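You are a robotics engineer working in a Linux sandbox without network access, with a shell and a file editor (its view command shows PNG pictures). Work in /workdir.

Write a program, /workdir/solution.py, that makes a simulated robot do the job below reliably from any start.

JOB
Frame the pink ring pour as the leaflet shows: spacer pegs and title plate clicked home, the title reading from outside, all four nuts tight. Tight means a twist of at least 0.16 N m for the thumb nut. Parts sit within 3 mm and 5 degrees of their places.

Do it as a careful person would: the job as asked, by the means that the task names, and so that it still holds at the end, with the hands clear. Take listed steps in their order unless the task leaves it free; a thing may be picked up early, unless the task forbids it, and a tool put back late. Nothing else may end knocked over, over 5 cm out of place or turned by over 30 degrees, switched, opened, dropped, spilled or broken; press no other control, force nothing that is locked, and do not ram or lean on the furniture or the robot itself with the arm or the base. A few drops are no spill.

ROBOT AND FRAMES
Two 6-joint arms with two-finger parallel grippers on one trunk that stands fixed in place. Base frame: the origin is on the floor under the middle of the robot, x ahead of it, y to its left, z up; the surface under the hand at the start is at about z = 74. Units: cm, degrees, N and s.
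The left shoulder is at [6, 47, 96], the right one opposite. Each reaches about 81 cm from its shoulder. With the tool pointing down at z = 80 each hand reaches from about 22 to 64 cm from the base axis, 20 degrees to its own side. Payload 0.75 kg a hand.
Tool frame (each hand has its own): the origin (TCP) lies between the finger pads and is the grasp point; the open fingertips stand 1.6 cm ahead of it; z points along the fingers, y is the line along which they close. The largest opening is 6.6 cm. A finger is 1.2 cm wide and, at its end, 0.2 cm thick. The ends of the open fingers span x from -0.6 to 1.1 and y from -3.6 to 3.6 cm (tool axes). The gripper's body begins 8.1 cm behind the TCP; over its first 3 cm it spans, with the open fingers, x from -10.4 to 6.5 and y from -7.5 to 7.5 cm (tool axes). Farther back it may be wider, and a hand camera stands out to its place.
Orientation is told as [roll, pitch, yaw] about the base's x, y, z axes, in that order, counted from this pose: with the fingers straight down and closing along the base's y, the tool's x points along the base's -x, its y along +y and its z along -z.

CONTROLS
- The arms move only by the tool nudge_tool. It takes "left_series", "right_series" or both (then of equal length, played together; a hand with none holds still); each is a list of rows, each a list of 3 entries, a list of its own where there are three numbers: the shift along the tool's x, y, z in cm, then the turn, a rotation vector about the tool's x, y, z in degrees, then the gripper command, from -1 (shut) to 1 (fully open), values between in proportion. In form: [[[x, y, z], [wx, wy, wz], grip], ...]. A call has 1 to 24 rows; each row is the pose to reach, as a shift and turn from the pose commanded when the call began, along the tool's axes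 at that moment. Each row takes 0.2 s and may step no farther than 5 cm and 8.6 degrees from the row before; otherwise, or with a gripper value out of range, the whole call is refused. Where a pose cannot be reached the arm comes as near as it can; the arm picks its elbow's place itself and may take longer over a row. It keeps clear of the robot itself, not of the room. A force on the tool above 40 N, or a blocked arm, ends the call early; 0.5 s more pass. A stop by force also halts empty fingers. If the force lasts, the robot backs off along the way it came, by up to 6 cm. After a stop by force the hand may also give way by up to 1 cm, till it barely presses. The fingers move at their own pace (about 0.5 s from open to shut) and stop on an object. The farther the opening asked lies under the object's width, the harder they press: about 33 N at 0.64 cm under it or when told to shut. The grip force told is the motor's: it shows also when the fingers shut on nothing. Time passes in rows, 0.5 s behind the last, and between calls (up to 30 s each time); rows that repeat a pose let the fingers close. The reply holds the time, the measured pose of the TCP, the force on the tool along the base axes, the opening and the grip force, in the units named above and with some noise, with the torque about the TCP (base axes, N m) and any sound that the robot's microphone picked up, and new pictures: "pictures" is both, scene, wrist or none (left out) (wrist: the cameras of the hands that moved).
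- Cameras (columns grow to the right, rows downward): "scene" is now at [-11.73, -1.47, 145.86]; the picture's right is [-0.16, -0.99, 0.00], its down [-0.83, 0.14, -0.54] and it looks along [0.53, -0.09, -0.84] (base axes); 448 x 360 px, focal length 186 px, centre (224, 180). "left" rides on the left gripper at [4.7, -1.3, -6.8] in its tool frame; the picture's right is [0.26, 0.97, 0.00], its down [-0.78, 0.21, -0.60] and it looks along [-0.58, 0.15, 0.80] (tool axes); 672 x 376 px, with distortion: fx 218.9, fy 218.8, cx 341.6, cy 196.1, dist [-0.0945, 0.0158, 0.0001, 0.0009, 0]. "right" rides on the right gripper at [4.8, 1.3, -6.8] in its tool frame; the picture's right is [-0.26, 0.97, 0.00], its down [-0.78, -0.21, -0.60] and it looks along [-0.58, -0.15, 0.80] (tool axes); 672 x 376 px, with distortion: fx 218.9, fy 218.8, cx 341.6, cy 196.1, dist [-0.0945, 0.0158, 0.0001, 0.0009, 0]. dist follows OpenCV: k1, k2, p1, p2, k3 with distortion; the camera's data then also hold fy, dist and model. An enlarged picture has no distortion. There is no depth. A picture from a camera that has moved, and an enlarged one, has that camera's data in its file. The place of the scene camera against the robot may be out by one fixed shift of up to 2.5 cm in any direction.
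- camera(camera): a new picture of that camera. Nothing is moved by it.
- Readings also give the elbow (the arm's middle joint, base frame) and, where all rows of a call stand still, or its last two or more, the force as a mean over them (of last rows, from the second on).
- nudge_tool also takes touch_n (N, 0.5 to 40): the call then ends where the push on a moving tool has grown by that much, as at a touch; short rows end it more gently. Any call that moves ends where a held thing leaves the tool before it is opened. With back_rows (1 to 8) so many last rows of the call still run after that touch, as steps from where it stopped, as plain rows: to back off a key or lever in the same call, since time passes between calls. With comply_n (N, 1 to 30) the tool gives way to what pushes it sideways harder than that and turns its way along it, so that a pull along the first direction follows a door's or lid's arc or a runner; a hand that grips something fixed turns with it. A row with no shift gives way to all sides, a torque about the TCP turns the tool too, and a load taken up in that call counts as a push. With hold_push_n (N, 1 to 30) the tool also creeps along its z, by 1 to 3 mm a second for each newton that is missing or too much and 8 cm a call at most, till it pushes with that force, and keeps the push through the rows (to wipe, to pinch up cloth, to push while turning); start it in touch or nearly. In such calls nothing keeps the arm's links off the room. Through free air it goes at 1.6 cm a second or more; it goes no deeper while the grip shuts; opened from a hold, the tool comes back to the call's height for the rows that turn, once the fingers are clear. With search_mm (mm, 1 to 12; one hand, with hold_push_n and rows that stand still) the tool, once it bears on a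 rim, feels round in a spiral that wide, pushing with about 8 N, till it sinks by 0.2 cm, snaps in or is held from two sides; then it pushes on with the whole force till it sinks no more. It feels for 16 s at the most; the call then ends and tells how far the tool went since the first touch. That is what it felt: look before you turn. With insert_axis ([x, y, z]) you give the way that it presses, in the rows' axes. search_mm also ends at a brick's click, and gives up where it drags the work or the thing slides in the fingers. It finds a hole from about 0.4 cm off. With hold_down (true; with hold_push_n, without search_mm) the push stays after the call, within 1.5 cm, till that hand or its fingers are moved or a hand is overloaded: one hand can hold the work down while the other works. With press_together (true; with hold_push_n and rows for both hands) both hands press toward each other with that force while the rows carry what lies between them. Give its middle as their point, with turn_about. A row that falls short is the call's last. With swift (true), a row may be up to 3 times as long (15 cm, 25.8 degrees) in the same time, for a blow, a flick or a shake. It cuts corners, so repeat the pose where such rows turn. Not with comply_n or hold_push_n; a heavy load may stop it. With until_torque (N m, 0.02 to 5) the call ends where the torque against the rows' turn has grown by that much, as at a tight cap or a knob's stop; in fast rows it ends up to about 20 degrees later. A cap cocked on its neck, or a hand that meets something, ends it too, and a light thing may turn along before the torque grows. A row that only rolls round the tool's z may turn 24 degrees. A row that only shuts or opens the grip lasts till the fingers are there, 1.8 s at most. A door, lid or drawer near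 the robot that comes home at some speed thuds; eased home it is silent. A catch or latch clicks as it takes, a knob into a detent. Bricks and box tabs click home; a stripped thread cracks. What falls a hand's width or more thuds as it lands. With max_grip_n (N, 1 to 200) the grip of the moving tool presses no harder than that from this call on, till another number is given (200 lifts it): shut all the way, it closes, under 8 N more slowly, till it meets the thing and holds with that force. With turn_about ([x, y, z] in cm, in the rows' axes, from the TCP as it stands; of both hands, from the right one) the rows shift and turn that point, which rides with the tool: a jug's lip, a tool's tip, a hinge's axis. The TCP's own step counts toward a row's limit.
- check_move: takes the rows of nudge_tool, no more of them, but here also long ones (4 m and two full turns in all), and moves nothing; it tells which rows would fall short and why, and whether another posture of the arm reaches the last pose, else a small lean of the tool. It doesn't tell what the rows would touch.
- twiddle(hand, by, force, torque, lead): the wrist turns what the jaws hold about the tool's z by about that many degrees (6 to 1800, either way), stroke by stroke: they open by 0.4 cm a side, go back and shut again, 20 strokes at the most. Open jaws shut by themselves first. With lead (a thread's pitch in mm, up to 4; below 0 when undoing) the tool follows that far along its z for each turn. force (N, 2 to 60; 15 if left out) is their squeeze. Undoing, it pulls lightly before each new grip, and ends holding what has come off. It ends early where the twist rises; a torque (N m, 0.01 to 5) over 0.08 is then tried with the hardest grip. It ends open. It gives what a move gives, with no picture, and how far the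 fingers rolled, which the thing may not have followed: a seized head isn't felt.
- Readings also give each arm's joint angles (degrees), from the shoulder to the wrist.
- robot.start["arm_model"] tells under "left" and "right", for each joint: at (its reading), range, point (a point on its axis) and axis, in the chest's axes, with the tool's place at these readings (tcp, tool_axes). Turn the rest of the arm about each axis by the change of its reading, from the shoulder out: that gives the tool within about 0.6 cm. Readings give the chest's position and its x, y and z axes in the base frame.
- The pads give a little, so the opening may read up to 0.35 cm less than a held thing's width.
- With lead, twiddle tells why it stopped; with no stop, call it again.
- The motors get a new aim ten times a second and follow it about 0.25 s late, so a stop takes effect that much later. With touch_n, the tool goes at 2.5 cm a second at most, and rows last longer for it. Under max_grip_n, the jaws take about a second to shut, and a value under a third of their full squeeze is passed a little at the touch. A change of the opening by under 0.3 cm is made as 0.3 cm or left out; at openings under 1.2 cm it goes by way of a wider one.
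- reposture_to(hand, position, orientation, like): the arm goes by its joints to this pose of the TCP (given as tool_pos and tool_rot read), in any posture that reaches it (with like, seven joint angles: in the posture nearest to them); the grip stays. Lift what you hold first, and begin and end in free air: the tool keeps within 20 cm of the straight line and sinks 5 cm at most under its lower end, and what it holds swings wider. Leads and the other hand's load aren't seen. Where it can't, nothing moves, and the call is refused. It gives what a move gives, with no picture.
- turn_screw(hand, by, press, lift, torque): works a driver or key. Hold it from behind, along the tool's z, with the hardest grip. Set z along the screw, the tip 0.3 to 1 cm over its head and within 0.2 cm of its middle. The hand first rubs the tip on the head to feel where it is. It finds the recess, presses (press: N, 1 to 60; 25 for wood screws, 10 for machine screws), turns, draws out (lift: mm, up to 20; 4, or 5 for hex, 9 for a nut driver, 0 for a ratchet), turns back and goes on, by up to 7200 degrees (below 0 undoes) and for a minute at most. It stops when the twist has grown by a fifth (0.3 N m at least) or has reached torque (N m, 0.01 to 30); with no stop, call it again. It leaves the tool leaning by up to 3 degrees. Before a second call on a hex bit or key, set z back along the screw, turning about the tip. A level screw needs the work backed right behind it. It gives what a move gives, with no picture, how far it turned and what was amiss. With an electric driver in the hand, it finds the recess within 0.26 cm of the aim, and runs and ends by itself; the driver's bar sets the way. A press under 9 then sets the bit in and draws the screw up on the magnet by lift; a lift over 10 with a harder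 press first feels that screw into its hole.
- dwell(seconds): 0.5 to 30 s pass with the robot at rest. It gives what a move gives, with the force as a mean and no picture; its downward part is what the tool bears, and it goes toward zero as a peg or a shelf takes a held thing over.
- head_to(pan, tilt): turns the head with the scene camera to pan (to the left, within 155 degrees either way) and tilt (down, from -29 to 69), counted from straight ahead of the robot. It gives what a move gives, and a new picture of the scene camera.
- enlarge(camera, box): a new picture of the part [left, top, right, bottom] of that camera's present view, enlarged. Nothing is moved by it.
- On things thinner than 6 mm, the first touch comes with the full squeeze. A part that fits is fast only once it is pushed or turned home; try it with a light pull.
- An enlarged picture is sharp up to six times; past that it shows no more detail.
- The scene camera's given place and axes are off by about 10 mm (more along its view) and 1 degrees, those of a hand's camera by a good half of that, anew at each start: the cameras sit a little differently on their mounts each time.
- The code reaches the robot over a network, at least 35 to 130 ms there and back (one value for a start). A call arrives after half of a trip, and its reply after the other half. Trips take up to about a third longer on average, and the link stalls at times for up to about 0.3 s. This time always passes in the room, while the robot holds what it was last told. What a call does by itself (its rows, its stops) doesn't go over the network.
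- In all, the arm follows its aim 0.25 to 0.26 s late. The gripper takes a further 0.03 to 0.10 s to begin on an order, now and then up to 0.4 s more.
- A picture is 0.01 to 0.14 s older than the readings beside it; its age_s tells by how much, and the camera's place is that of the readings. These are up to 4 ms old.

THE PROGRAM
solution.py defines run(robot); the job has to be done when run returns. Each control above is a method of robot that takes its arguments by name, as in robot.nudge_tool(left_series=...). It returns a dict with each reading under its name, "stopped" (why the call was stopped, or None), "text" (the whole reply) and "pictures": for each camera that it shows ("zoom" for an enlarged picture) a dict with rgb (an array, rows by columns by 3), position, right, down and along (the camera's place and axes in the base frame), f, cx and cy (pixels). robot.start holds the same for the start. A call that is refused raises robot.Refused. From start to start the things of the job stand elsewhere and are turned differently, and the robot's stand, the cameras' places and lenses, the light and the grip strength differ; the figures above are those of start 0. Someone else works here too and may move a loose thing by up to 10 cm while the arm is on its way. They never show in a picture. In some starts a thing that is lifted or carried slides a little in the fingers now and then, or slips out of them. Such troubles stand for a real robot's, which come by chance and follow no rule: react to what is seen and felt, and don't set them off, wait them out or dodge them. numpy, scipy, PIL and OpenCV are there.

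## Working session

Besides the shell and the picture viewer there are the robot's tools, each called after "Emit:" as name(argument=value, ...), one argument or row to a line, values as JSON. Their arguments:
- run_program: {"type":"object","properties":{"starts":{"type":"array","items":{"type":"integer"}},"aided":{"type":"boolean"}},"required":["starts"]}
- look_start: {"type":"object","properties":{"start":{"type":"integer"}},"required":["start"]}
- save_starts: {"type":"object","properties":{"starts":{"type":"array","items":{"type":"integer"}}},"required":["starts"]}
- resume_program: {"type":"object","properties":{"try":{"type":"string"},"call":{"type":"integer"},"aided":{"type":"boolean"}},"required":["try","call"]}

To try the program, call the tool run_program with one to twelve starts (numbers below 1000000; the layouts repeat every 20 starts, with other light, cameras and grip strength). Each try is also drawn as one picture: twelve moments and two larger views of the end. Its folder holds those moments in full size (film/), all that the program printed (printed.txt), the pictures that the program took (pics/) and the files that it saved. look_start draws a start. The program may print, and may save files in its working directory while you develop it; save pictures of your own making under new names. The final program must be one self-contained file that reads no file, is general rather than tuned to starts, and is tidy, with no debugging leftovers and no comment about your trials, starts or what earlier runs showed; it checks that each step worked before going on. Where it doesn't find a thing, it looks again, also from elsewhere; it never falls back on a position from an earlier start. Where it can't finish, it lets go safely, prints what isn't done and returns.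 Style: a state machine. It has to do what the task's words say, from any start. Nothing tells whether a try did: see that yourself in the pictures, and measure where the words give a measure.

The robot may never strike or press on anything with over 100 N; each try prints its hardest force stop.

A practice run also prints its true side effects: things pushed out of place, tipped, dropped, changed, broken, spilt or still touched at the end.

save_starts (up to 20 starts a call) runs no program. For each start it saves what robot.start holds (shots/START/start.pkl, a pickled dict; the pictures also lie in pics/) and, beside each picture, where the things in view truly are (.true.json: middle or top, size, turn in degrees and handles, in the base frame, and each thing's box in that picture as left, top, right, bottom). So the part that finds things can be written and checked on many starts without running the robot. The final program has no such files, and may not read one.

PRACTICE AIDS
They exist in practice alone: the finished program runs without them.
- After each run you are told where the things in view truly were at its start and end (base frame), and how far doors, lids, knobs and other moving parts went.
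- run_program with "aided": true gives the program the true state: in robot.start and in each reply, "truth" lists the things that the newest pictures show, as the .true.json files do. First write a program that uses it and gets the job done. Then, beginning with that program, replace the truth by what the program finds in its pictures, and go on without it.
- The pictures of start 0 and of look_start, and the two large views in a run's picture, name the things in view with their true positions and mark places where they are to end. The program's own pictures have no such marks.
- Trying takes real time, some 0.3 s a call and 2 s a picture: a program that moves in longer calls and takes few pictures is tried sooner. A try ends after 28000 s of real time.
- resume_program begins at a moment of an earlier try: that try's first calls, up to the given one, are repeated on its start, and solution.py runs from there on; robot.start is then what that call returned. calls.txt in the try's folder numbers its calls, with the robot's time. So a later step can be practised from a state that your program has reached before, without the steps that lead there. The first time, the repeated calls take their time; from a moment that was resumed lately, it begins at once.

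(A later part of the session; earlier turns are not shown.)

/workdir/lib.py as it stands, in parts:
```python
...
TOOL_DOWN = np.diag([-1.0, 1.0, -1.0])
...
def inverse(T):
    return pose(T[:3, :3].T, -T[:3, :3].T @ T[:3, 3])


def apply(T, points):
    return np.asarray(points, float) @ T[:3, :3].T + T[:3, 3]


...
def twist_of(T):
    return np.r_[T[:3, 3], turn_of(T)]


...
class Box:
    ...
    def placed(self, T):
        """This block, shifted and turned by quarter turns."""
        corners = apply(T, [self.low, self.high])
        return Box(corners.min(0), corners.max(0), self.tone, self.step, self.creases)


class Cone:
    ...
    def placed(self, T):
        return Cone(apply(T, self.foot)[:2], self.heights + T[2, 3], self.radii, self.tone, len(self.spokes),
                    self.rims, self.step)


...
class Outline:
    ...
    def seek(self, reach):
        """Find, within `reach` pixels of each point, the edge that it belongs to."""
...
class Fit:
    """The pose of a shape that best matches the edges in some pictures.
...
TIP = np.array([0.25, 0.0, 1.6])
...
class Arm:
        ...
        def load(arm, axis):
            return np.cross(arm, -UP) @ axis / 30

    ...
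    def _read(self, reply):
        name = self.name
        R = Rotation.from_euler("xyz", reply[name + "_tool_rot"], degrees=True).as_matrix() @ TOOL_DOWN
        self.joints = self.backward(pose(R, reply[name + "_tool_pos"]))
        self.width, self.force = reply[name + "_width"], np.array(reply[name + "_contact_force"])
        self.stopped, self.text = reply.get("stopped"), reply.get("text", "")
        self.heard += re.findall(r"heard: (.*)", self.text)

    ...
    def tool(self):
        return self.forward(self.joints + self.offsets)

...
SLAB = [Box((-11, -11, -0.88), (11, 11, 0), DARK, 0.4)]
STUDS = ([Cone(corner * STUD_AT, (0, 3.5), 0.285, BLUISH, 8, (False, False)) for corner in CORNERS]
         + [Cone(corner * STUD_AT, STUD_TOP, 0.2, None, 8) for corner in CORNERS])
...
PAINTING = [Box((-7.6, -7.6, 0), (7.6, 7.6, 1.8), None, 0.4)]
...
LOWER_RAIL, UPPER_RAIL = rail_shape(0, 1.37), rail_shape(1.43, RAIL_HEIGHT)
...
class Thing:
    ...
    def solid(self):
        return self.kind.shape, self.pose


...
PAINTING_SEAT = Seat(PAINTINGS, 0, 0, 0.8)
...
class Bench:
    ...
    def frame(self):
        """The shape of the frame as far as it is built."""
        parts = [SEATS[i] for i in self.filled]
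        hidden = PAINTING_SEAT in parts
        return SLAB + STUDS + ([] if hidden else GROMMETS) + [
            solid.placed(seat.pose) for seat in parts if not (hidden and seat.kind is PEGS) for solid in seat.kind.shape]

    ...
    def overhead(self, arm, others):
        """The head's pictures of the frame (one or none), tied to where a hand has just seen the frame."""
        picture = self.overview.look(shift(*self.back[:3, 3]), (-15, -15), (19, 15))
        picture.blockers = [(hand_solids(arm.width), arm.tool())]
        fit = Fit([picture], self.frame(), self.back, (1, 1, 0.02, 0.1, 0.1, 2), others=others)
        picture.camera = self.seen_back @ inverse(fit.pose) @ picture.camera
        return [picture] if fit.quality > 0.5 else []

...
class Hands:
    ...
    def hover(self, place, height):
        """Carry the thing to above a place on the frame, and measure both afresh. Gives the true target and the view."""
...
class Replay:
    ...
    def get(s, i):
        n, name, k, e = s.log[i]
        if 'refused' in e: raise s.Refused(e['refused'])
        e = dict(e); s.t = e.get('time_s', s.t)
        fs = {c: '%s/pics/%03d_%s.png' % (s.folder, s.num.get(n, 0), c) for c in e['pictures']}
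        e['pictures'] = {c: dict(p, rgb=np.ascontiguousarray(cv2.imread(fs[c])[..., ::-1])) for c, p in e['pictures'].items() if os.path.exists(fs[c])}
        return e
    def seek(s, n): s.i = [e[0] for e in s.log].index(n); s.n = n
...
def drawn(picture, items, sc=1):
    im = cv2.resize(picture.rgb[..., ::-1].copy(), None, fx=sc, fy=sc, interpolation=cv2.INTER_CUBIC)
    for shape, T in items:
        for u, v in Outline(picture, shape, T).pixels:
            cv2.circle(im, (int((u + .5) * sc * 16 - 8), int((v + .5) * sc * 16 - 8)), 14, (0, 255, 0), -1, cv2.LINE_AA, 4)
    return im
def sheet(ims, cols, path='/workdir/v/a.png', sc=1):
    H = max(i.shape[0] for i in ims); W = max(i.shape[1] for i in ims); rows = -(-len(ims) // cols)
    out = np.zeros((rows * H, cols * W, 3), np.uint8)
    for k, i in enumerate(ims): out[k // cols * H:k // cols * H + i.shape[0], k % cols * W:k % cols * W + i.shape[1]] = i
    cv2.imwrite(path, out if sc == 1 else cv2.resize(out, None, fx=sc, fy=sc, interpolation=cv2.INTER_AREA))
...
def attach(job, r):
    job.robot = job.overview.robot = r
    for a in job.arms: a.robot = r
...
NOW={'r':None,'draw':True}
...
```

```bash
cd /workdir && awk '/== #273 427s choose/{f=1} /== #594/{f=0} f' runs/034_start0/out.txt | cut -c1-200
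```

```text
== #273 427s choose
  plan 0.2s back [ 46.74 -11.41  75.61  -0.59   0.  ] seat 5 stay True
== #273 427s take
  examine drilled rail #275 q 0.99 [ 48.06 -50.19  74.4   -8.36   9.12] (was [ 48.35 -50.24  74.44  -8.2    9.47]) 0.1s
  grasp right #280 tip [ 48.08 -50.47  76.21] miss [ 0.04 -0.    0.08] rot [ 0.33 -0.12  0.13] F [ 2.7 -1.   4.3] w 2.35
== #281 439s insert
  frame #283 q 0.97 [ 46.64 -11.32  75.67  -0.43   0.08] 0.0s
  held #284 [  0.1    0.06   3.68   1.25 179.85   0.79] w 2.35
    bring #285 h 4.42 -> 4.50 F [0.5 1.7 1.1]
  lineup 3.91 #292 tip [ 36.88 -11.39  81.65] miss [-0.02  0.   -0.22] rot [0.16 0.35 0.07] F [0.7 1.  0.7] w 2.35
    bring #293 h 3.10 -> 3.14 F [-0.1 -0.8  2. ]
    bring #294 h 2.54 -> 2.59 F [1.7 0.5 1.5]
    bring #295 h 1.99 -> 2.00 F [ 0.6 -0.2  1.8]
    bring #296 h 1.40 -> 1.45 F [0.5 0.6 1.5]
    bring #297 h 0.85 -> 0.88 F [ 1.3 -0.3  1.8]
    bring #298 h 0.28 -> 0.20 F [ 0.1 -0.6  2. ]
    bring #299 h -0.40 -> -0.19 F [-0.2  0.1  7.5]
== #301 469s verify
  frame #302 q 0.94 [ 46.74 -11.37  75.63  -0.5    0.11] 0.0s
  measured #303 drilled rail [ 0.05 -0.04 -0.09 -0.57  0.82] fast False
== #303 469s choose
  plan 0.7s back [ 48.27 -10.13  75.61 -90.54   0.  ] seat 6 stay False
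== #303 469s make_room
  frame #307 q 0.93 [ 46.72 -11.36  75.7   -0.83   0.63] 0.0s
  survey 1.2s lower rail [ 48.6 -27.6  -0.5]; upper rail [ 48.4 -44.4  -0.6]; upper rail [ 48.5 -33.2  -0.5]; thumb nut [ 32.9 -49.3  -0.5]; thumb nut [ 29.3 -49.3  -0.5]; thumb nut [ 28.3 -32.   -0.5
== #307 473s turn_frame
  grip 0.1s right [-9.8  -6.    1.75] n 27/27
  frame #309 q 0.81 [ 46.71 -11.39  75.6   -0.8    0.12] 0.0s
  grasp right #314 tip [ 36.83 -17.27  77.43] miss [ 0.01  0.02 -0.04] rot [-0.12  0.15 -0.03] F [-0.7 -1.8  1.7] w 2.35
  frame #317 q 0.65 [ 48.28  -9.44  75.63 -86.64   0.33] 0.3s
  frame #319 q 0.65 [ 48.17  -9.43  75.72 -88.3    0.46] 0.3s
  frame #321 q 0.59 [ 48.13  -9.8   75.69 -90.08   0.14] 0.3s
  frame #325 q 0.87 [ 48.22  -9.99  75.61 -90.47   0.17] 0.0s
== #325 501s choose
  plan 0.8s back [ 48.22  -9.99  75.61 -90.47   0.  ] seat 6 stay True
== #325 501s take
  examine lower rail #327 q 0.98 [ 48.41 -27.52  74.48  -0.52   0.41] (was [ 48.58 -27.56  74.51  -0.53   0.99]) 0.0s
  grasp right #333 tip [ 48.38 -27.53  76.23] miss [-0.03 -0.02  0.15] rot [-0.23  0.34  0.25] F [-1.2  0.   4.2] w 2.33
== #334 514s insert
  frame #336 q 0.93 [ 48.29  -9.95  75.56 -90.09   0.2 ] 0.0s
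  held #337 [  0.29   0.02   3.3   -0.49 179.73   0.24] w 2.33
    bring #338 h 4.71 -> 4.52 F [-3.5 -1.7  0.3]
  lineup 3.92 #343 tip [ 48.27 -19.78  81.2 ] miss [-0.04 -0.   -0.12] rot [-0.57  0.16 -0.03] F [-1.8 -0.1  0.4] w 2.33
    bring #344 h 3.10 -> 3.79 F [-3.9 -2.  10.4]
== #344 527s insert
  frame #346 q 0.91 [ 48.27  -9.97  75.58 -90.08   0.19] 0.0s
  held #347 [   0.3     0.01    3.31    0.43 -179.93   -0.51] w 2.30
    bring #348 h 4.53 -> 4.51 F [ 2.1  0.8 -0.5]
  lineup 3.80 #351 tip [ 48.27 -19.81  81.11] miss [-0.03 -0.03 -0.23] rot [-0.51  0.1   0.11] F [-0.7 -0.1  1.8] w 2.30
    bring #352 h 3.10 -> 3.72 F [-3.9 -1.6 12.3]
== #352 536s insert
  frame #354 q 0.90 [ 48.28  -9.96  75.58 -90.01   0.21] 0.0s
  held #355 [   0.29   -0.01    3.32    0.31 -179.48   -0.88] w 2.30
    bring #356 h 4.48 -> 4.41 F [ 4.6  3.  -2. ]
  lineup 3.86 #359 tip [ 48.27 -19.77  81.18] miss [-0.03 -0.01 -0.32] rot [-0.11  0.3  -0.17] F [-0.2  0.3  1.5] w 2.30
    bring #360 h 3.10 -> 3.74 F [-2.3 -0.6 13.4]
insert: the lower rail does not go in
== #360 545s recover
  held #364 [   0.31   -0.03    3.4     0.11 -179.65   -0.9 ] w 2.30
    bring #365 h 1.15 -> 1.07 F [-6.2 -2.6  1.1]
  lineup 0.11 #368 tip [ 49.11 -28.43  76.42] miss [-0.04 -0.01 -0.14] rot [0.25 0.3  0.2 ] F [-3.7 -1.   0.3] w 2.30
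    bring #369 h -0.30 -> -0.09 F [-1.3 -1.6  5.3]
== #371 561s survey
  frame #375 q 0.95 [ 48.25  -9.93  75.73 -90.29   0.63] 0.0s
  survey 1.2s lower rail [ 49.4 -28.4  -0.4]; upper rail [ 48.4 -44.4  -0.6]; upper rail [ 48.5 -33.2  -0.5]; thumb nut [ 33.1 -49.5  -0.5]; thumb nut [ 29.3 -49.3  -0.5]; thumb nut [ 28.3 -32.   -0.5
== #375 564s choose
  plan 0.8s back [ 48.25  -9.93  75.61 -90.29   0.  ] seat 6 stay True
== #375 564s take
  examine lower rail #377 q 0.98 [ 49.32 -28.36  74.46  -0.36   0.46] (was [ 49.44 -28.42  74.53  -0.41   0.81]) 0.0s
  grasp right #382 tip [ 46.82 -28.4   76.33] miss [ 0.   -0.07  0.02] rot [-0.67  0.14 -0.09] F [-1.2  0.2  2.6] w 2.33
== #383 578s insert
  frame #385 q 0.85 [ 48.26  -9.94  75.57 -90.26   0.16] 0.0s
  held #386 [ -2.22   0.03   3.48   0.34 179.37  -1.23] w 2.33
    bring #387 h 4.67 -> 4.58 F [-5.6 -4.5 -0.7]
  lineup 3.80 #393 tip [ 45.77 -19.68  81.27] miss [ 0.01  0.04 -0.27] rot [-0.35 -0.27 -0.1 ] F [1.  0.4 0.4] w 2.33
    bring #394 h 3.10 -> 3.62 F [-1.1 -0.9  9.4]
== #394 592s insert
  frame #396 q 0.82 [ 48.25  -9.96  75.58 -90.38   0.19] 0.0s
  held #397 [ -2.19   0.     3.5   -0.06 179.9   -0.61] w 2.30
    bring #398 h 4.68 -> 4.83 F [ 5.6  3.5 -2.2]
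  lineup 4.06 #400 tip [ 45.74 -19.76  81.53] miss [ 0.01 -0.03  0.01] rot [ 0.27  0.04 -0.02] F [-0.2  0.2  1. ] w 2.30
    bring #401 h 3.10 -> 3.54 F [-2.4 -0.6  9.2]
== #401 599s insert
  frame #403 q 0.92 [ 48.24  -9.98  75.59 -90.27   0.17] 0.0s
  held #404 [ -2.21   0.     3.47  -0.07 179.71  -0.14] w 2.30
    bring #405 h 4.74 -> 4.91 F [1.5 2.2 0.2]
  lineup 4.12 #407 tip [ 45.73 -19.79  81.59] miss [-0.02 -0.02  0.11] rot [ 0.13 -0.06 -0.14] F [-0.5  1.   1. ] w 2.30
    bring #408 h 3.10 -> 3.57 F [-4.3 -1.8 10.1]
insert: the lower rail does not go in
== #408 607s recover
  held #412 [ -2.22  -0.03   3.45  -0.11 179.42   0.72] w 2.30
    bring #413 h 1.19 -> 1.20 F [1.2 0.9 0.6]
  lineup 0.20 #416 tip [ 44.28 -28.4   76.6 ] miss [ 0.02 -0.02  0.02] rot [-0.08  0.02 -0.06] F [-0.2  1.   0.7] w 2.30
    bring #417 h -0.30 -> -0.06 F [-0.6  0.8  6. ]
== #419 622s survey
  frame #423 q 0.94 [ 48.24  -9.95  75.72 -90.38   0.63] 0.0s
  survey 1.2s upper rail [ 48.4 -44.4  -0.6]; lower rail [ 46.9 -28.5  -0.7]; upper rail [ 48.5 -33.2  -0.5]; thumb nut [ 29.3 -49.3  -0.5]; thumb nut [ 33.1 -49.5  -0.5]; thumb nut [ 28.3 -32.   -0.5
== #423 625s choose
  plan 0.7s back [ 48.24  -9.95  75.61 -90.38   0.  ] seat 6 stay True
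== #423 625s take
  examine lower rail #425 q 0.97 [ 46.76 -28.46  74.49  -0.65   0.3 ] (was [ 46.91 -28.48  74.52  -0.67   0.84]) 0.0s
  grasp right #432 tip [ 51.18 -28.55  76.22] miss [-0.08 -0.05 -0.09] rot [ 0.28  0.4  -0.06] F [-1.3 -0.4  1.8] w 2.30
== #433 642s insert
  frame #435 q 0.79 [ 48.23  -9.99  75.55 -90.2    0.18] 0.0s
  held #436 [  4.83  -0.     3.29  -0.23 179.54   0.71] w 2.30
    bring #437 h 4.83 -> 4.70 F [-9.5 -5.   0.2]
  lineup 4.16 #439 tip [ 52.83 -19.83  81.35] miss [ 0.04 -0.02 -0.03] rot [-0.42 -0.03  0.06] F [-2.  -1.4  0.4] w 2.30
    bring #440 h 3.10 -> 3.90 F [ 1.8  1.1 12. ]
== #440 651s insert
  frame #442 q 0.83 [ 48.24 -10.01  75.57 -90.19   0.14] 0.0s
  held #443 [   4.89   -0.01    3.19    0.13 -179.75   -0.77] w 2.30
    bring #444 h 4.44 -> 4.36 F [ 8.1  4.5 -2.6]
  lineup 4.01 #447 tip [ 52.82 -19.85  81.16] miss [-0.02 -0.02 -0.14] rot [-0.11  0.13 -0.06] F [1.9 1.4 0.8] w 2.30
    bring #448 h 3.10 -> 3.94 F [ 1.3  0.4 14. ]
== #448 660s insert
  frame #450 q 0.82 [ 48.23 -10.01  75.58 -90.24   0.12] 0.0s
  held #451 [   4.97   -0.01    3.1     0.14 -179.05   -0.83] w 2.30
    bring #452 h 4.46 -> 4.64 F [ 6.9  4.2 -2.3]
  lineup 3.96 #460 tip [ 52.82 -19.79  81.1 ] miss [-0.06  0.04 -0.2 ] rot [-0.25 -0.53  0.01] F [-2.1 -0.6  3. ] w 2.30
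    bring #461 h 3.10 -> 3.91 F [-9.  -5.7 13. ]
insert: the lower rail does not go in
== #461 675s recover
  held #465 [   4.11   -0.04    3.28   -0.21 -179.28   -1.16] w 2.30
    bring #466 h 1.00 -> 0.93 F [ 8.3  2.4 -3.9]
  lineup 0.27 #468 tip [ 52.92 -28.45  76.51] miss [-0.03  0.01 -0.09] rot [ 0.38  0.28 -0.04] F [ 1.4 -0.4  0.2] w 2.30
    bring #469 h -0.30 -> 0.03 F [1.4 1.1 2.7]
== #471 690s survey
  frame #475 q 0.95 [ 48.28  -9.95  75.72 -90.27   0.62] 0.0s
  survey 1.2s lower rail [ 48.8 -28.3  -0.5]; upper rail [ 48.5 -44.4  -0.6]; upper rail [ 48.6 -33.2  -0.5]; thumb nut [ 29.3 -49.3  -0.5]; thumb nut [ 33.1 -49.5  -0.5]; thumb nut [ 28.3 -31.8  -0.5
== #475 693s choose
  plan 0.7s back [ 48.28  -9.95  75.61 -90.27   0.  ] seat 6 stay True
== #475 693s take
  examine lower rail #477 q 0.92 [ 48.71 -28.27  74.49  -0.47   0.35] (was [ 48.82 -28.32  74.53  -0.5    0.79]) 0.0s
  grasp right #483 tip [ 42.69 -28.23  76.17] miss [-0.01 -0.02  0.01] rot [-0.39  0.24 -0.03] F [-1.7 -0.1  1. ] w 2.33
== #484 708s insert
  frame #486 q 0.95 [ 48.25 -10.    75.63 -90.45   0.12] 0.0s
  held #487 [ -5.79   0.01   3.22   0.03 179.29  -0.21] w 2.33
    bring #488 h 4.45 -> 4.32 F [-1.5  0.   1.5]
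  lineup 3.84 #495 tip [ 42.17 -19.77  81.18] miss [ 0.01 -0.02 -0.34] rot [-0.12 -0.23 -0.15] F [-0.2 -0.7  0.1] w 2.33
    bring #496 h 3.10 -> 3.58 F [-4.9 -3.  10. ]
== #496 723s insert
  frame #498 q 0.91 [ 48.24 -10.06  75.66 -90.47   0.15] 0.0s
  held #499 [ -5.79   0.     3.21  -0.02 179.23   0.26] w 2.30
    bring #500 h 4.73 -> 5.03 F [3.9 2.6 0. ]
  lineup 4.04 #502 tip [ 42.15 -19.81  81.39] miss [ 0.01  0.01 -0.18] rot [-0.26  0.19  0.13] F [1.6 2.  0.8] w 2.30
    bring #503 h 3.10 -> 3.18 F [1.  2.  1.9]
    bring #504 h 2.58 -> 2.67 F [0.7 2.8 1.1]
    bring #505 h 2.07 -> 2.14 F [1.  1.5 2.3]
    bring #506 h 1.54 -> 1.63 F [0.1 1.3 2.1]
    bring #507 h 1.03 -> 1.12 F [1.3 1.6 2. ]
    bring #508 h 0.52 -> 0.54 F [0.7 1.8 1. ]
    bring #509 h -0.06 -> 0.09 F [-0.1  0.9  2.8]
== #511 744s verify
  frame #512 q 0.87 [ 48.24  -9.98  75.61 -90.54   0.06] 0.0s
  measured #513 lower rail [-0.   -0.02  0.02  0.05  0.57] fast False
== #513 744s choose
  plan 1.3s back [ 48.24  -9.98  75.61 -90.54   0.  ] seat 7 stay True
== #513 744s take
  examine upper rail #515 q 0.95 [ 48.27 -44.31  74.45  -0.53   0.27] (was [ 48.45 -44.44  74.49  -0.57   1.06]) 0.0s
  grasp right #521 tip [ 48.21 -44.32  76.07] miss [-0.05 -0.01  0.04] rot [-0.13 -0.05  0.03] F [-2.   0.8  3.2] w 2.30
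== #522 758s insert
  frame #524 q 0.81 [ 48.21 -10.01  75.65 -90.56   0.1 ] 0.0s
  held #525 [   0.15    0.      3.36    0.18 -179.41   -0.57] w 2.30
    bring #526 h 3.13 -> 2.98 F [0.6 1.6 0.6]
  lineup 2.55 #529 tip [ 38.48 -10.04  79.96] miss [ 0.05 -0.02 -0.28] rot [-0.02 -0.4  -0.03] F [0.5 0.3 0.2] w 2.30
    bring #530 h 1.67 -> 1.59 F [-0.6  0.4  1.3]
    bring #531 h 0.99 -> 1.25 F [0.6 0.  7.2]
    bring #532 h 0.65 -> 1.24 F [-0.3  0.1 12.3]
    bring #534 h 0.64 -> 1.24 F [-2.2 -2.1 10.5]
    bring #536 h 0.63 -> 1.23 F [-1.7 -3.   9.2]
    bring #538 h 0.00 -> -0.02 F [-1.  -0.6 -0.1]
== #540 793s verify
  frame #541 q 0.93 [ 48.28 -10.02  75.64 -90.54   0.2 ] 0.0s
  measured #542 upper rail [-0.01 -0.04 -0.08 -0.09  0.82] fast False
== #542 793s choose
  plan 0.7s back [ 48.27 -10.13  75.61 179.46   0.  ] seat 8 stay False
== #542 793s make_room
  frame #546 q 0.92 [ 48.13  -9.95  75.86 -90.5    0.74] 0.0s
  survey 0.9s upper rail [ 48.6 -33.2  -0.5]; thumb nut [ 29.3 -49.3  -0.5]; thumb nut [ 32.9 -49.3  -0.5]; thumb nut [ 28.3 -32.   -0.5]; thumb nut [ 28.5 -25.2  -0.5]; title plate [ 30.6 -18.5 155. 
== #546 798s turn_frame
  grip 0.2s right [ 9.8  -6.    1.75] n 25/25
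  frame #548 q 0.74 [ 48.18  -9.96  75.63 -90.6    0.21] 0.3s
  grasp right #554 tip [ 42.1  -19.62  77.4 ] miss [0.03 0.08 0.17] rot [-0.31 -0.17  0.04] F [0.2 0.6 8.4] w 2.30
  frame #557 q 0.73 [  48.52   -9.62   75.61 -176.12    0.16] 0.3s
turn_frame: the frame is not to be seen
== #559 820s recover
== #562 829s survey
  frame #566 q 0.89 [  48.41   -9.64   75.86 -177.84    0.59] 0.3s
  survey 1.2s upper rail [ 48.5 -33.2  -0.5]; thumb nut [ 29.3 -49.5  -0.5]; thumb nut [ 33.1 -49.3  -0.5]; thumb nut [ 28.3 -31.8  -0.5]; thumb nut [ 28.5 -25.2  -0.5]; title plate [ 30.6 -18.5 155. 
== #566 834s choose
  plan 0.7s back [  48.41   -9.64   75.61 -177.84    0.  ] seat 8 stay True
== #566 834s take
  examine upper rail #568 q 0.94 [ 48.42 -33.07  74.46  -0.51   0.32] (was [ 48.55 -33.16  74.53  -0.51   0.83]) 0.0s
  grasp right #574 tip [ 42.37 -33.03  76.12] miss [-0.04 -0.01  0.09] rot [-0.07  0.12  0.04] F [ 2.  -0.1  3.1] w 2.30
== #575 849s insert
  frame #577 q 0.74 [  48.47   -9.77   75.67 -178.29    0.26] 0.3s
  examine upper rail #578 q 0.63 [ 48.75 -19.34  79.24   2.53   0.8 ] (was [ 48.72 -19.36  79.24   2.34   0.16]) 0.0s
  held #578 [ -5.8    0.01   3.28   0.25 179.23  -0.7 ] w 2.30
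    bring #579 h 3.20 -> 3.03 F [-5.3 -4.2 -0.6]
  lineup 2.49 #585 tip [ 42.76 -19.76  79.87] miss [ 0.03 -0.03 -0.09] rot [-0.41 -0.24  0.03] F [-1.4  0.1  0.5] w 2.30
    bring #586 h 1.67 -> 1.76 F [0.7 1.2 1.7]
    bring #587 h 1.16 -> 1.19 F [0.3 1.5 1.3]
    bring #588 h 0.59 -> 0.68 F [-0.1  1.8  0.9]
    bring #589 h 0.08 -> 0.16 F [1.1 1.3 1.6]
    bring #590 h -0.40 -> -0.15 F [0.4 0.9 5.4]
== #592 872s verify
  frame #593 q 0.75 [  48.48   -9.73   75.66 -178.3     0.34] 0.1s
  measured #594 upper rail [-0.05  0.   -0.1   0.34  0.2 ] fast False
```

```bash
cd /workdir && ls runs/034_start0/f_03[34]* && python3 -c "
from lib import *
ims=[cv2.imread('runs/034_start0/f_0337_held%d.jpg'%k) for k in (0,1)]
print([i.shape for i in ims])
a=cv2.resize(ims[0],None,fx=2,fy=2,interpolation=cv2.INTER_CUBIC)
sheet([a,ims[1]],1)
"
```

```text
runs/034_start0/f_0337_held0.jpg
runs/034_start0/f_0337_held1.jpg
runs/034_start0/f_0347_held0.jpg
runs/034_start0/f_0347_held1.jpg
[(376, 672, 3), (360, 448, 3)]
```

View /workdir/v/a.png

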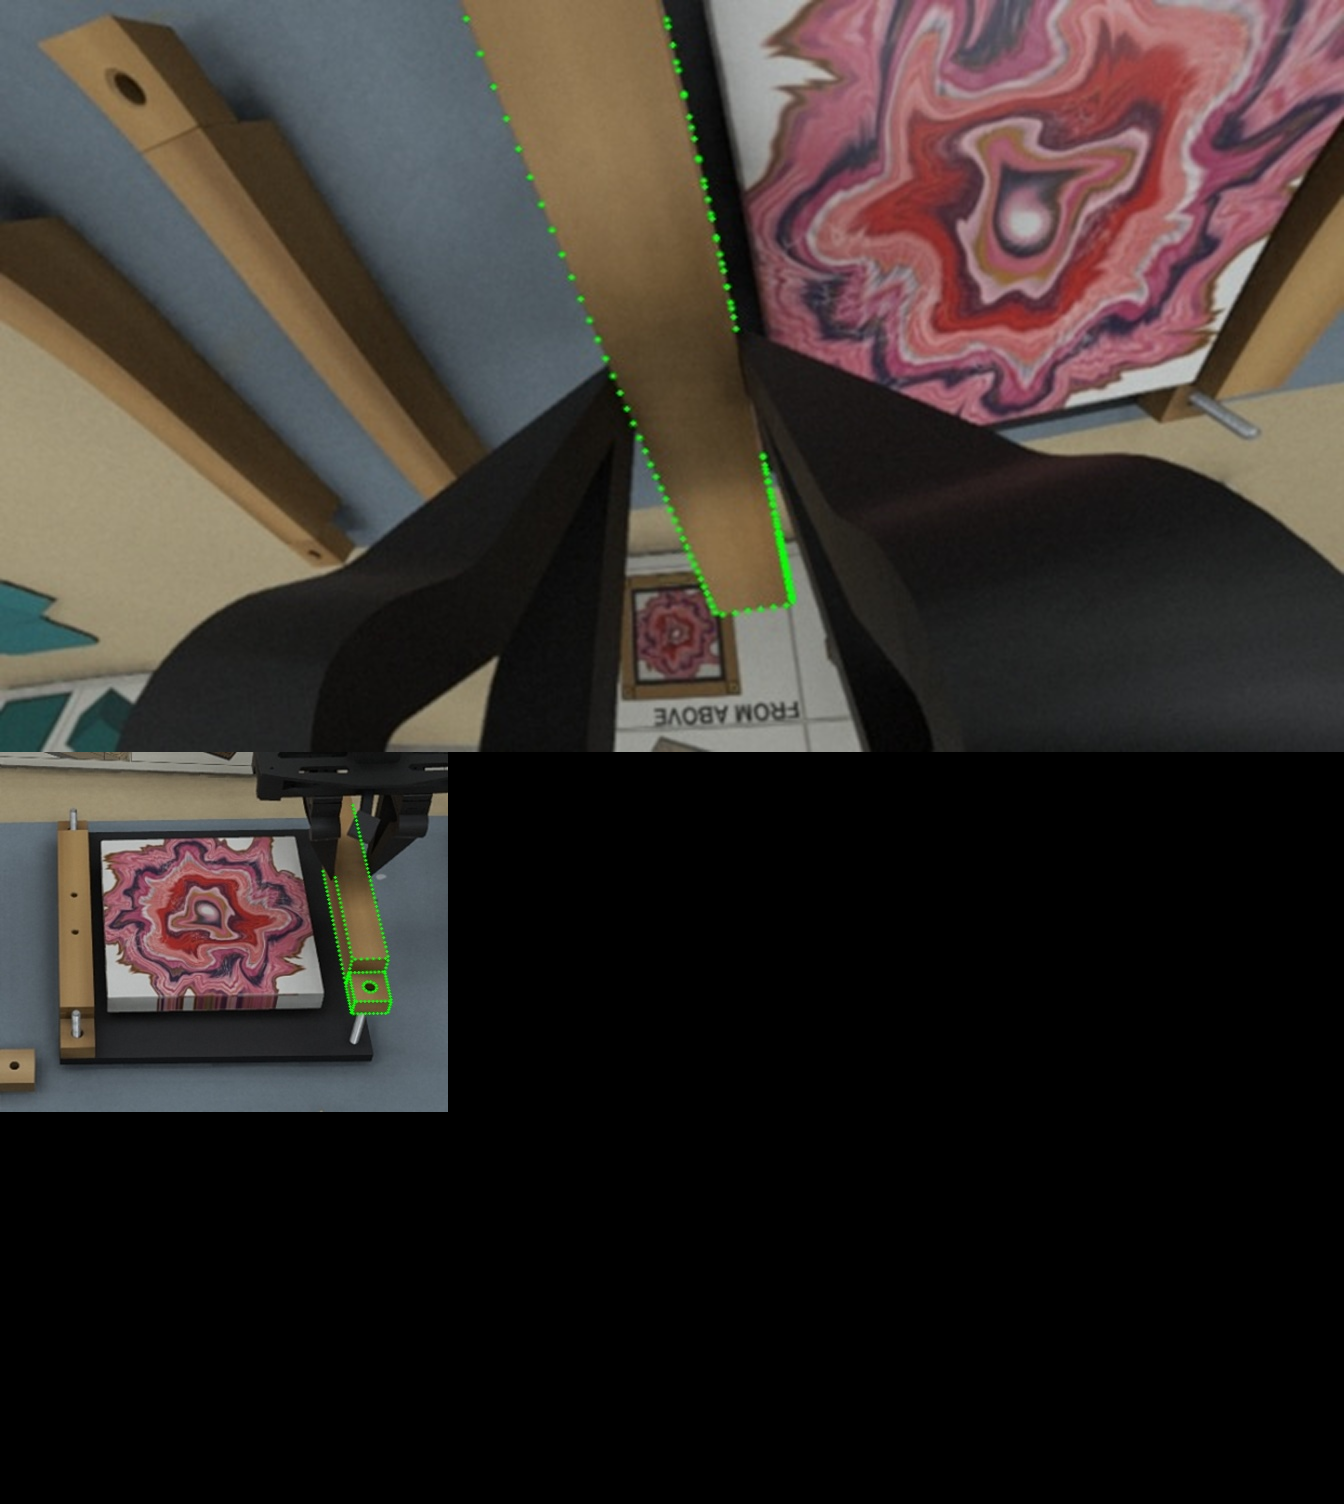

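```bash
cd /workdir && cat > an11.py <<'EOF'
from lib import *
def trace(folder,ck,n0,n1,arm=None):
    r=Replay('runs/'+folder); n,t,job=pickle.load(open(sorted(glob.glob('runs/%s/ck_%04d_*.pkl'%(folder,ck)))[-1],'rb'))
    a=job.hands.arm if arm is None else job.arms[arm]
    for n,name,k,e in r.log:
        if n0<=n<=n1 and 'time_s' in e and name not in('camera','enlarge'):
            a._read(e); T=a.tool()
            rows=k.get(a.name+'_series',[])
            print(n,name[:5],len(rows),'%.1f'%e['time_s'],'tip',apply(T,TIP),'ax',apply(T,(0,0,1.6)),'rot',Rotation.from_matrix(T[:3,:3]@TOOL_DOWN).as_euler('xyz',degrees=True),'q',a.joints,'F',a.force,'w',a.width)
if __name__=='__main__':
    trace(sys.argv[1],*map(int,sys.argv[2:]))
EOF
python3 an11.py 034_start0 334 335 360; python3 an11.py 034_start0 496 497 506;
```

```text
335 nudge 11 517.2 tip [ 48.08 -19.72  82.34] ax [ 48.33 -19.72  82.34] rot [-0.43  0.36 -0.03] q [33.29 37.7  75.74  0.59 65.9  30.05] F [-2.  -1.7  0.8] w 2.33
338 nudge 4 518.8 tip [ 48.16 -19.65  81.8 ] ax [ 48.41 -19.65  81.8 ] rot [-0.22  0.48  0.48] q [33.21 38.36 75.64  0.85 65.33 29.36] F [-3.5 -1.7  0.3] w 2.33
339 nudge 3 520.0 tip [ 48.39 -19.67  81.54] ax [ 48.64 -19.67  81.54] rot [-0.19 -0.11  0.49] q [33.18 38.55 75.84  0.52 64.42 29.45] F [-1.8 -1.2  1.3] w 2.33
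340 nudge 3 521.1 tip [ 48.47 -19.6   81.5 ] ax [ 48.72 -19.6   81.5 ] rot [-0.08 -0.31  0.5 ] q [33.2  38.64 75.76  0.51 64.19 29.48] F [0.6 0.  0.5] w 2.33
341 nudge 3 522.3 tip [ 48.32 -19.84  81.34] ax [ 48.57 -19.84  81.34] rot [-0.71  0.04 -0.21] q [33.2  38.74 75.9   0.14 64.59 30.34] F [-0.3  1.   1.2] w 2.33
342 nudge 3 523.5 tip [ 48.2  -19.91  81.24] ax [ 48.45 -19.91  81.24] rot [-0.83  0.44 -0.22] q [33.17 38.86 75.91  0.27 64.86 30.25] F [-2.7 -1.3  0.7] w 2.33
343 nudge 3 524.7 tip [ 48.27 -19.78  81.2 ] ax [ 48.52 -19.78  81.2 ] rot [-0.51  0.27  0.19] q [33.18 38.91 75.88  0.45 64.51 29.78] F [-1.8 -0.1  0.4] w 2.33
344 nudge 7 526.6 tip [ 48.29 -19.72  81.07] ax [ 48.54 -19.72  81.07] rot [-0.41  0.17  0.19] q [33.21 39.01 75.97  0.49 64.19 29.8 ] F [-3.9 -2.  10.4] w 2.3
345 nudge 7 528.6 tip [ 48.25 -19.69  82.19] ax [ 48.5  -19.69  82.19] rot [-0.22  0.28  0.18] q [33.17 38.   75.49  0.73 65.66 29.67] F [-1.9 -0.2 -3.4] w 2.3
348 nudge 4 530.2 tip [ 48.38 -19.58  81.82] ax [ 48.63 -19.58  81.82] rot [ 0.32 -0.4   0.1 ] q [33.15 38.03 76.21  0.83 64.06 29.68] F [ 2.1  0.8 -0.5] w 2.3
349 nudge 3 531.4 tip [ 48.24 -19.76  81.57] ax [ 48.49 -19.75  81.57] rot [-0.09 -0.21  0.2 ] q [33.18 38.11 76.6   0.56 63.96 29.73] F [0.8 0.9 0.7] w 2.3
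350 nudge 3 532.6 tip [ 48.17 -19.81  81.2 ] ax [ 48.42 -19.81  81.2 ] rot [-0.2   0.08  0.2 ] q [33.14 38.48 76.68  0.63 63.82 29.66] F [-0.1 -0.4  0.4] w 2.3
351 nudge 3 533.8 tip [ 48.27 -19.81  81.11] ax [ 48.52 -19.81  81.11] rot [-0.29 -0.12  0.3 ] q [33.15 38.64 76.58  0.43 63.64 29.66] F [-0.7 -0.1  1.8] w 2.3
352 nudge 7 535.8 tip [ 48.3  -19.77  81.03] ax [ 48.55 -19.77  81.03] rot [-0.18 -0.31  0.31] q [33.18 38.64 76.75  0.41 63.25 29.69] F [-3.9 -1.6 12.3] w 2.3
353 nudge 7 537.7 tip [ 48.15 -19.8   82.15] ax [ 48.4  -19.8   82.15] rot [-0.01  0.29  0.28] q [33.04 37.7  76.13  0.93 65.23 29.35] F [-0.2  0.3 -5.3] w 2.3
356 nudge 4 539.3 tip [ 48.38 -19.64  81.74] ax [ 48.63 -19.64  81.74] rot [ 0.65 -0.77  0.32] q [33.06 37.69 77.01  0.92 63.1  29.34] F [ 4.6  3.  -2. ] w 2.3
357 nudge 3 540.5 tip [ 48.26 -19.82  81.36] ax [ 48.51 -19.82  81.36] rot [ 0.13 -0.39  0.41] q [33.07 38.07 77.11  0.66 63.22 29.37] F [-1.3 -0.3  0.7] w 2.3
358 nudge 3 541.7 tip [ 48.24 -19.84  81.2 ] ax [ 48.49 -19.84  81.2 ] rot [ 0.02 -0.31  0.11] q [33.07 38.26 77.09  0.61 63.18 29.7 ] F [-2.5 -2.3  0.3] w 2.3
359 nudge 3 542.9 tip [ 48.27 -19.77  81.18] ax [ 48.52 -19.77  81.19] rot [ 0.33 -0.39  0.02] q [33.03 38.21 77.21  0.84 62.87 29.65] F [-0.2  0.3  1.5] w 2.3
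360 nudge 8 545.1 tip [ 48.32 -19.65  81.06] ax [ 48.57 -19.65  81.06] rot [ 0.54 -0.58 -0.08] q [33.09 38.34 77.23  0.92 62.45 29.76] F [-2.3 -0.6 13.4] w 2.3
497 nudge 7 725.4 tip [ 42.05 -19.68  82.43] ax [ 42.3  -19.68  82.42] rot [-0.26  0.79 -0.65] q [37.26 29.18 90.95  1.08 59.46 34.41] F [-0.5 -0.3 -4.2] w 2.3
500 nudge 3 726.7 tip [ 42.32 -19.6   82.38] ax [ 42.57 -19.6   82.38] rot [ 0.36  0.33 -0.64] q [37.03 29.19 91.03  1.34 58.63 34.04] F [3.9 2.6 0. ] w 2.3
501 nudge 3 727.9 tip [ 42.08 -19.91  81.51] ax [ 42.33 -19.91  81.5 ] rot [-0.57  1.1  -0.35] q [37.04 30.16 91.27  1.01 58.59 33.92] F [-1.  -0.8  0.4] w 2.3
502 nudge 3 729.1 tip [ 42.15 -19.81  81.39] ax [ 42.4  -19.81  81.39] rot [-0.15  0.82 -0.33] q [37.01 30.18 91.48  1.2  57.88 33.77] F [1.6 2.  0.8] w 2.3
503 nudge 8 731.3 tip [ 42.11 -19.77  80.53] ax [ 42.36 -19.77  80.53] rot [ 0.17  0.54 -0.41] q [37.03 30.8  92.31  1.32 56.01 33.8 ] F [1.  2.  1.9] w 2.3
504 nudge 5 732.9 tip [ 42.06 -19.78  80.02] ax [ 42.31 -19.78  80.02] rot [ 0.38  0.56 -0.4 ] q [36.98 31.2  92.77  1.54 55.05 33.61] F [0.7 2.8 1.1] w 2.3
505 nudge 5 734.4 tip [ 42.04 -19.77  79.49] ax [ 42.29 -19.77  79.49] rot [ 0.28  0.65 -0.49] q [37.01 31.83 92.82  1.52 54.5  33.74] F [1.  1.5 2.3] w 2.3
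506 nudge 5 736.0 tip [ 42.05 -19.77  78.98] ax [ 42.3  -19.77  78.98] rot [ 0.28  0.66 -0.38] q [37.   32.4  92.96  1.53 53.8  33.6 ] F [0.1 1.3 2.1] w 2.3
```

```bash
cd /workdir && grep -n "measured.*picture" runs/034_start*/out.txt; cat > an12.py <<'EOF'
from lib import *
def at(folder,ck):
    r=Replay('runs/'+folder); n,t,job=pickle.load(open(sorted(glob.glob('runs/%s/ck_%04d_*.pkl'%(folder,ck)))[-1],'rb'))
    attach(job,r); r.seek(n); NOW['r']=r; return r,job
if __name__=='__main__':
  for ck in (334,383,496):
    r,job=at('034_start0',ck); h,b=job.hands,job.bench
    target,view=h.hover(job.place,5.1)
    r.i-=1; r.n-=1; head=b.overhead(h.arm,[h.thing.solid()])[0]
    others=[h.thing.solid()]
    print('rail rel',twist_of(inverse(target)@h.thing.pose))
    for name,pic in (('wrist',view[0]),('head',head)):
        for tag,shape,rest in (('slab+studs',SLAB+STUDS,[(b.frame()[9:],b.back)]),('painting',[s.placed(PAINTING_SEAT.pose) for s in PAINTING],[]),('all',b.frame(),[])):
            f=Fit([pic],shape,b.seen_back,(1,1,.02,.1,.1,2),others=others+rest)
            print(name,tag,'%.2f'%f.quality,f.count,twist_of(inverse(b.seen_back)@f.pose),np.sqrt(np.diag(f.spread)))
        f=Fit([pic],LOWER_RAIL,h.thing.pose,(1,1,.3,1,1,2))
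        print(name,'rail','%.2f'%f.quality,f.count,twist_of(inverse(h.thing.pose)@f.pose),np.sqrt(np.diag(f.spread)))
    if ck==334: sheet([drawn(view[0],[(b.frame(),b.seen_back)],2),drawn(head,[(b.frame(),b.seen_back),h.thing.solid()],2)],1)
EOF
python3 an12.py
```

```text
runs/034_start0/out.txt:119:  measured #273 picture [-0.    0.03  0.    0.34  0.55] fast False
runs/034_start2/out.txt:93:  measured #245 picture [-0.03  0.02 -0.07 -0.52  0.6 ] fast False
runs/034_start6/out.txt:311:  measured #466 picture [-0.01  0.06 -0.03 -0.13  0.48] fast False
runs/034_start8/out.txt:83:  measured #219 picture [-0.01  0.    0.04  0.42  0.48] fast False
  frame #336 q 0.93 [ 48.29  -9.95  75.56 -90.09   0.2 ] 0.0s
  held #337 [  0.29   0.02   3.3   -0.49 179.73   0.24] w 2.33
rail rel [-0.23  0.04  5.08 -0.48  0.2  -0.28]
wrist slab+studs 0.74 27 [ 0.02  0.03 -0.    0.   -0.    0.32] [0.27 0.2  0.02 0.1  0.1  1.32]
wrist painting 0.95 77 [ 0.    0.   -0.    0.01 -0.02 -0.05] [0.01 0.04 0.02 0.1  0.09 0.18]
wrist all 0.93 172 [ 0.    0.   -0.    0.02 -0.01  0.02] [0.01 0.04 0.02 0.09 0.08 0.13]
wrist rail 0.98 136 [ 0.01 -0.   -0.01 -0.07 -0.12 -0.03] [0.12 0.01 0.03 0.24 0.33 0.06]
head slab+studs 0.89 233 [ 0.04  0.01  0.    0.15 -0.01 -0.47] [0.02 0.02 0.02 0.08 0.09 0.08]
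head painting 0.86 240 [ 0.01 -0.01  0.    0.04 -0.05  0.03] [0.01 0.02 0.02 0.1  0.09 0.09]
head all 0.92 694 [-0.    0.03  0.02  0.29  0.06 -0.01] [0.01 0.02 0.02 0.06 0.07 0.04]
head rail 0.89 178 [ 0.25 -0.06 -0.2   0.34 -0.68  0.24] [0.18 0.06 0.22 0.37 0.73 0.25]
  frame #385 q 0.85 [ 48.26  -9.94  75.57 -90.26   0.16] 0.0s
  held #386 [ -2.22   0.03   3.48   0.34 179.37  -1.23] w 2.33
rail rel [-0.14  0.12  5.03 -0.19 -0.32  0.39]Traceback (most recent call last):
  File "/workdir/an12.py", line 15, in <module>
    print(name,tag,'%.2f'%f.quality,f.count,twist_of(inverse(b.seen_back)@f.pose),np.sqrt(np.diag(f.spread)))
                                                                                                  ^^^^^^^^
AttributeError: 'Fit' object has no attribute 'spread'
```

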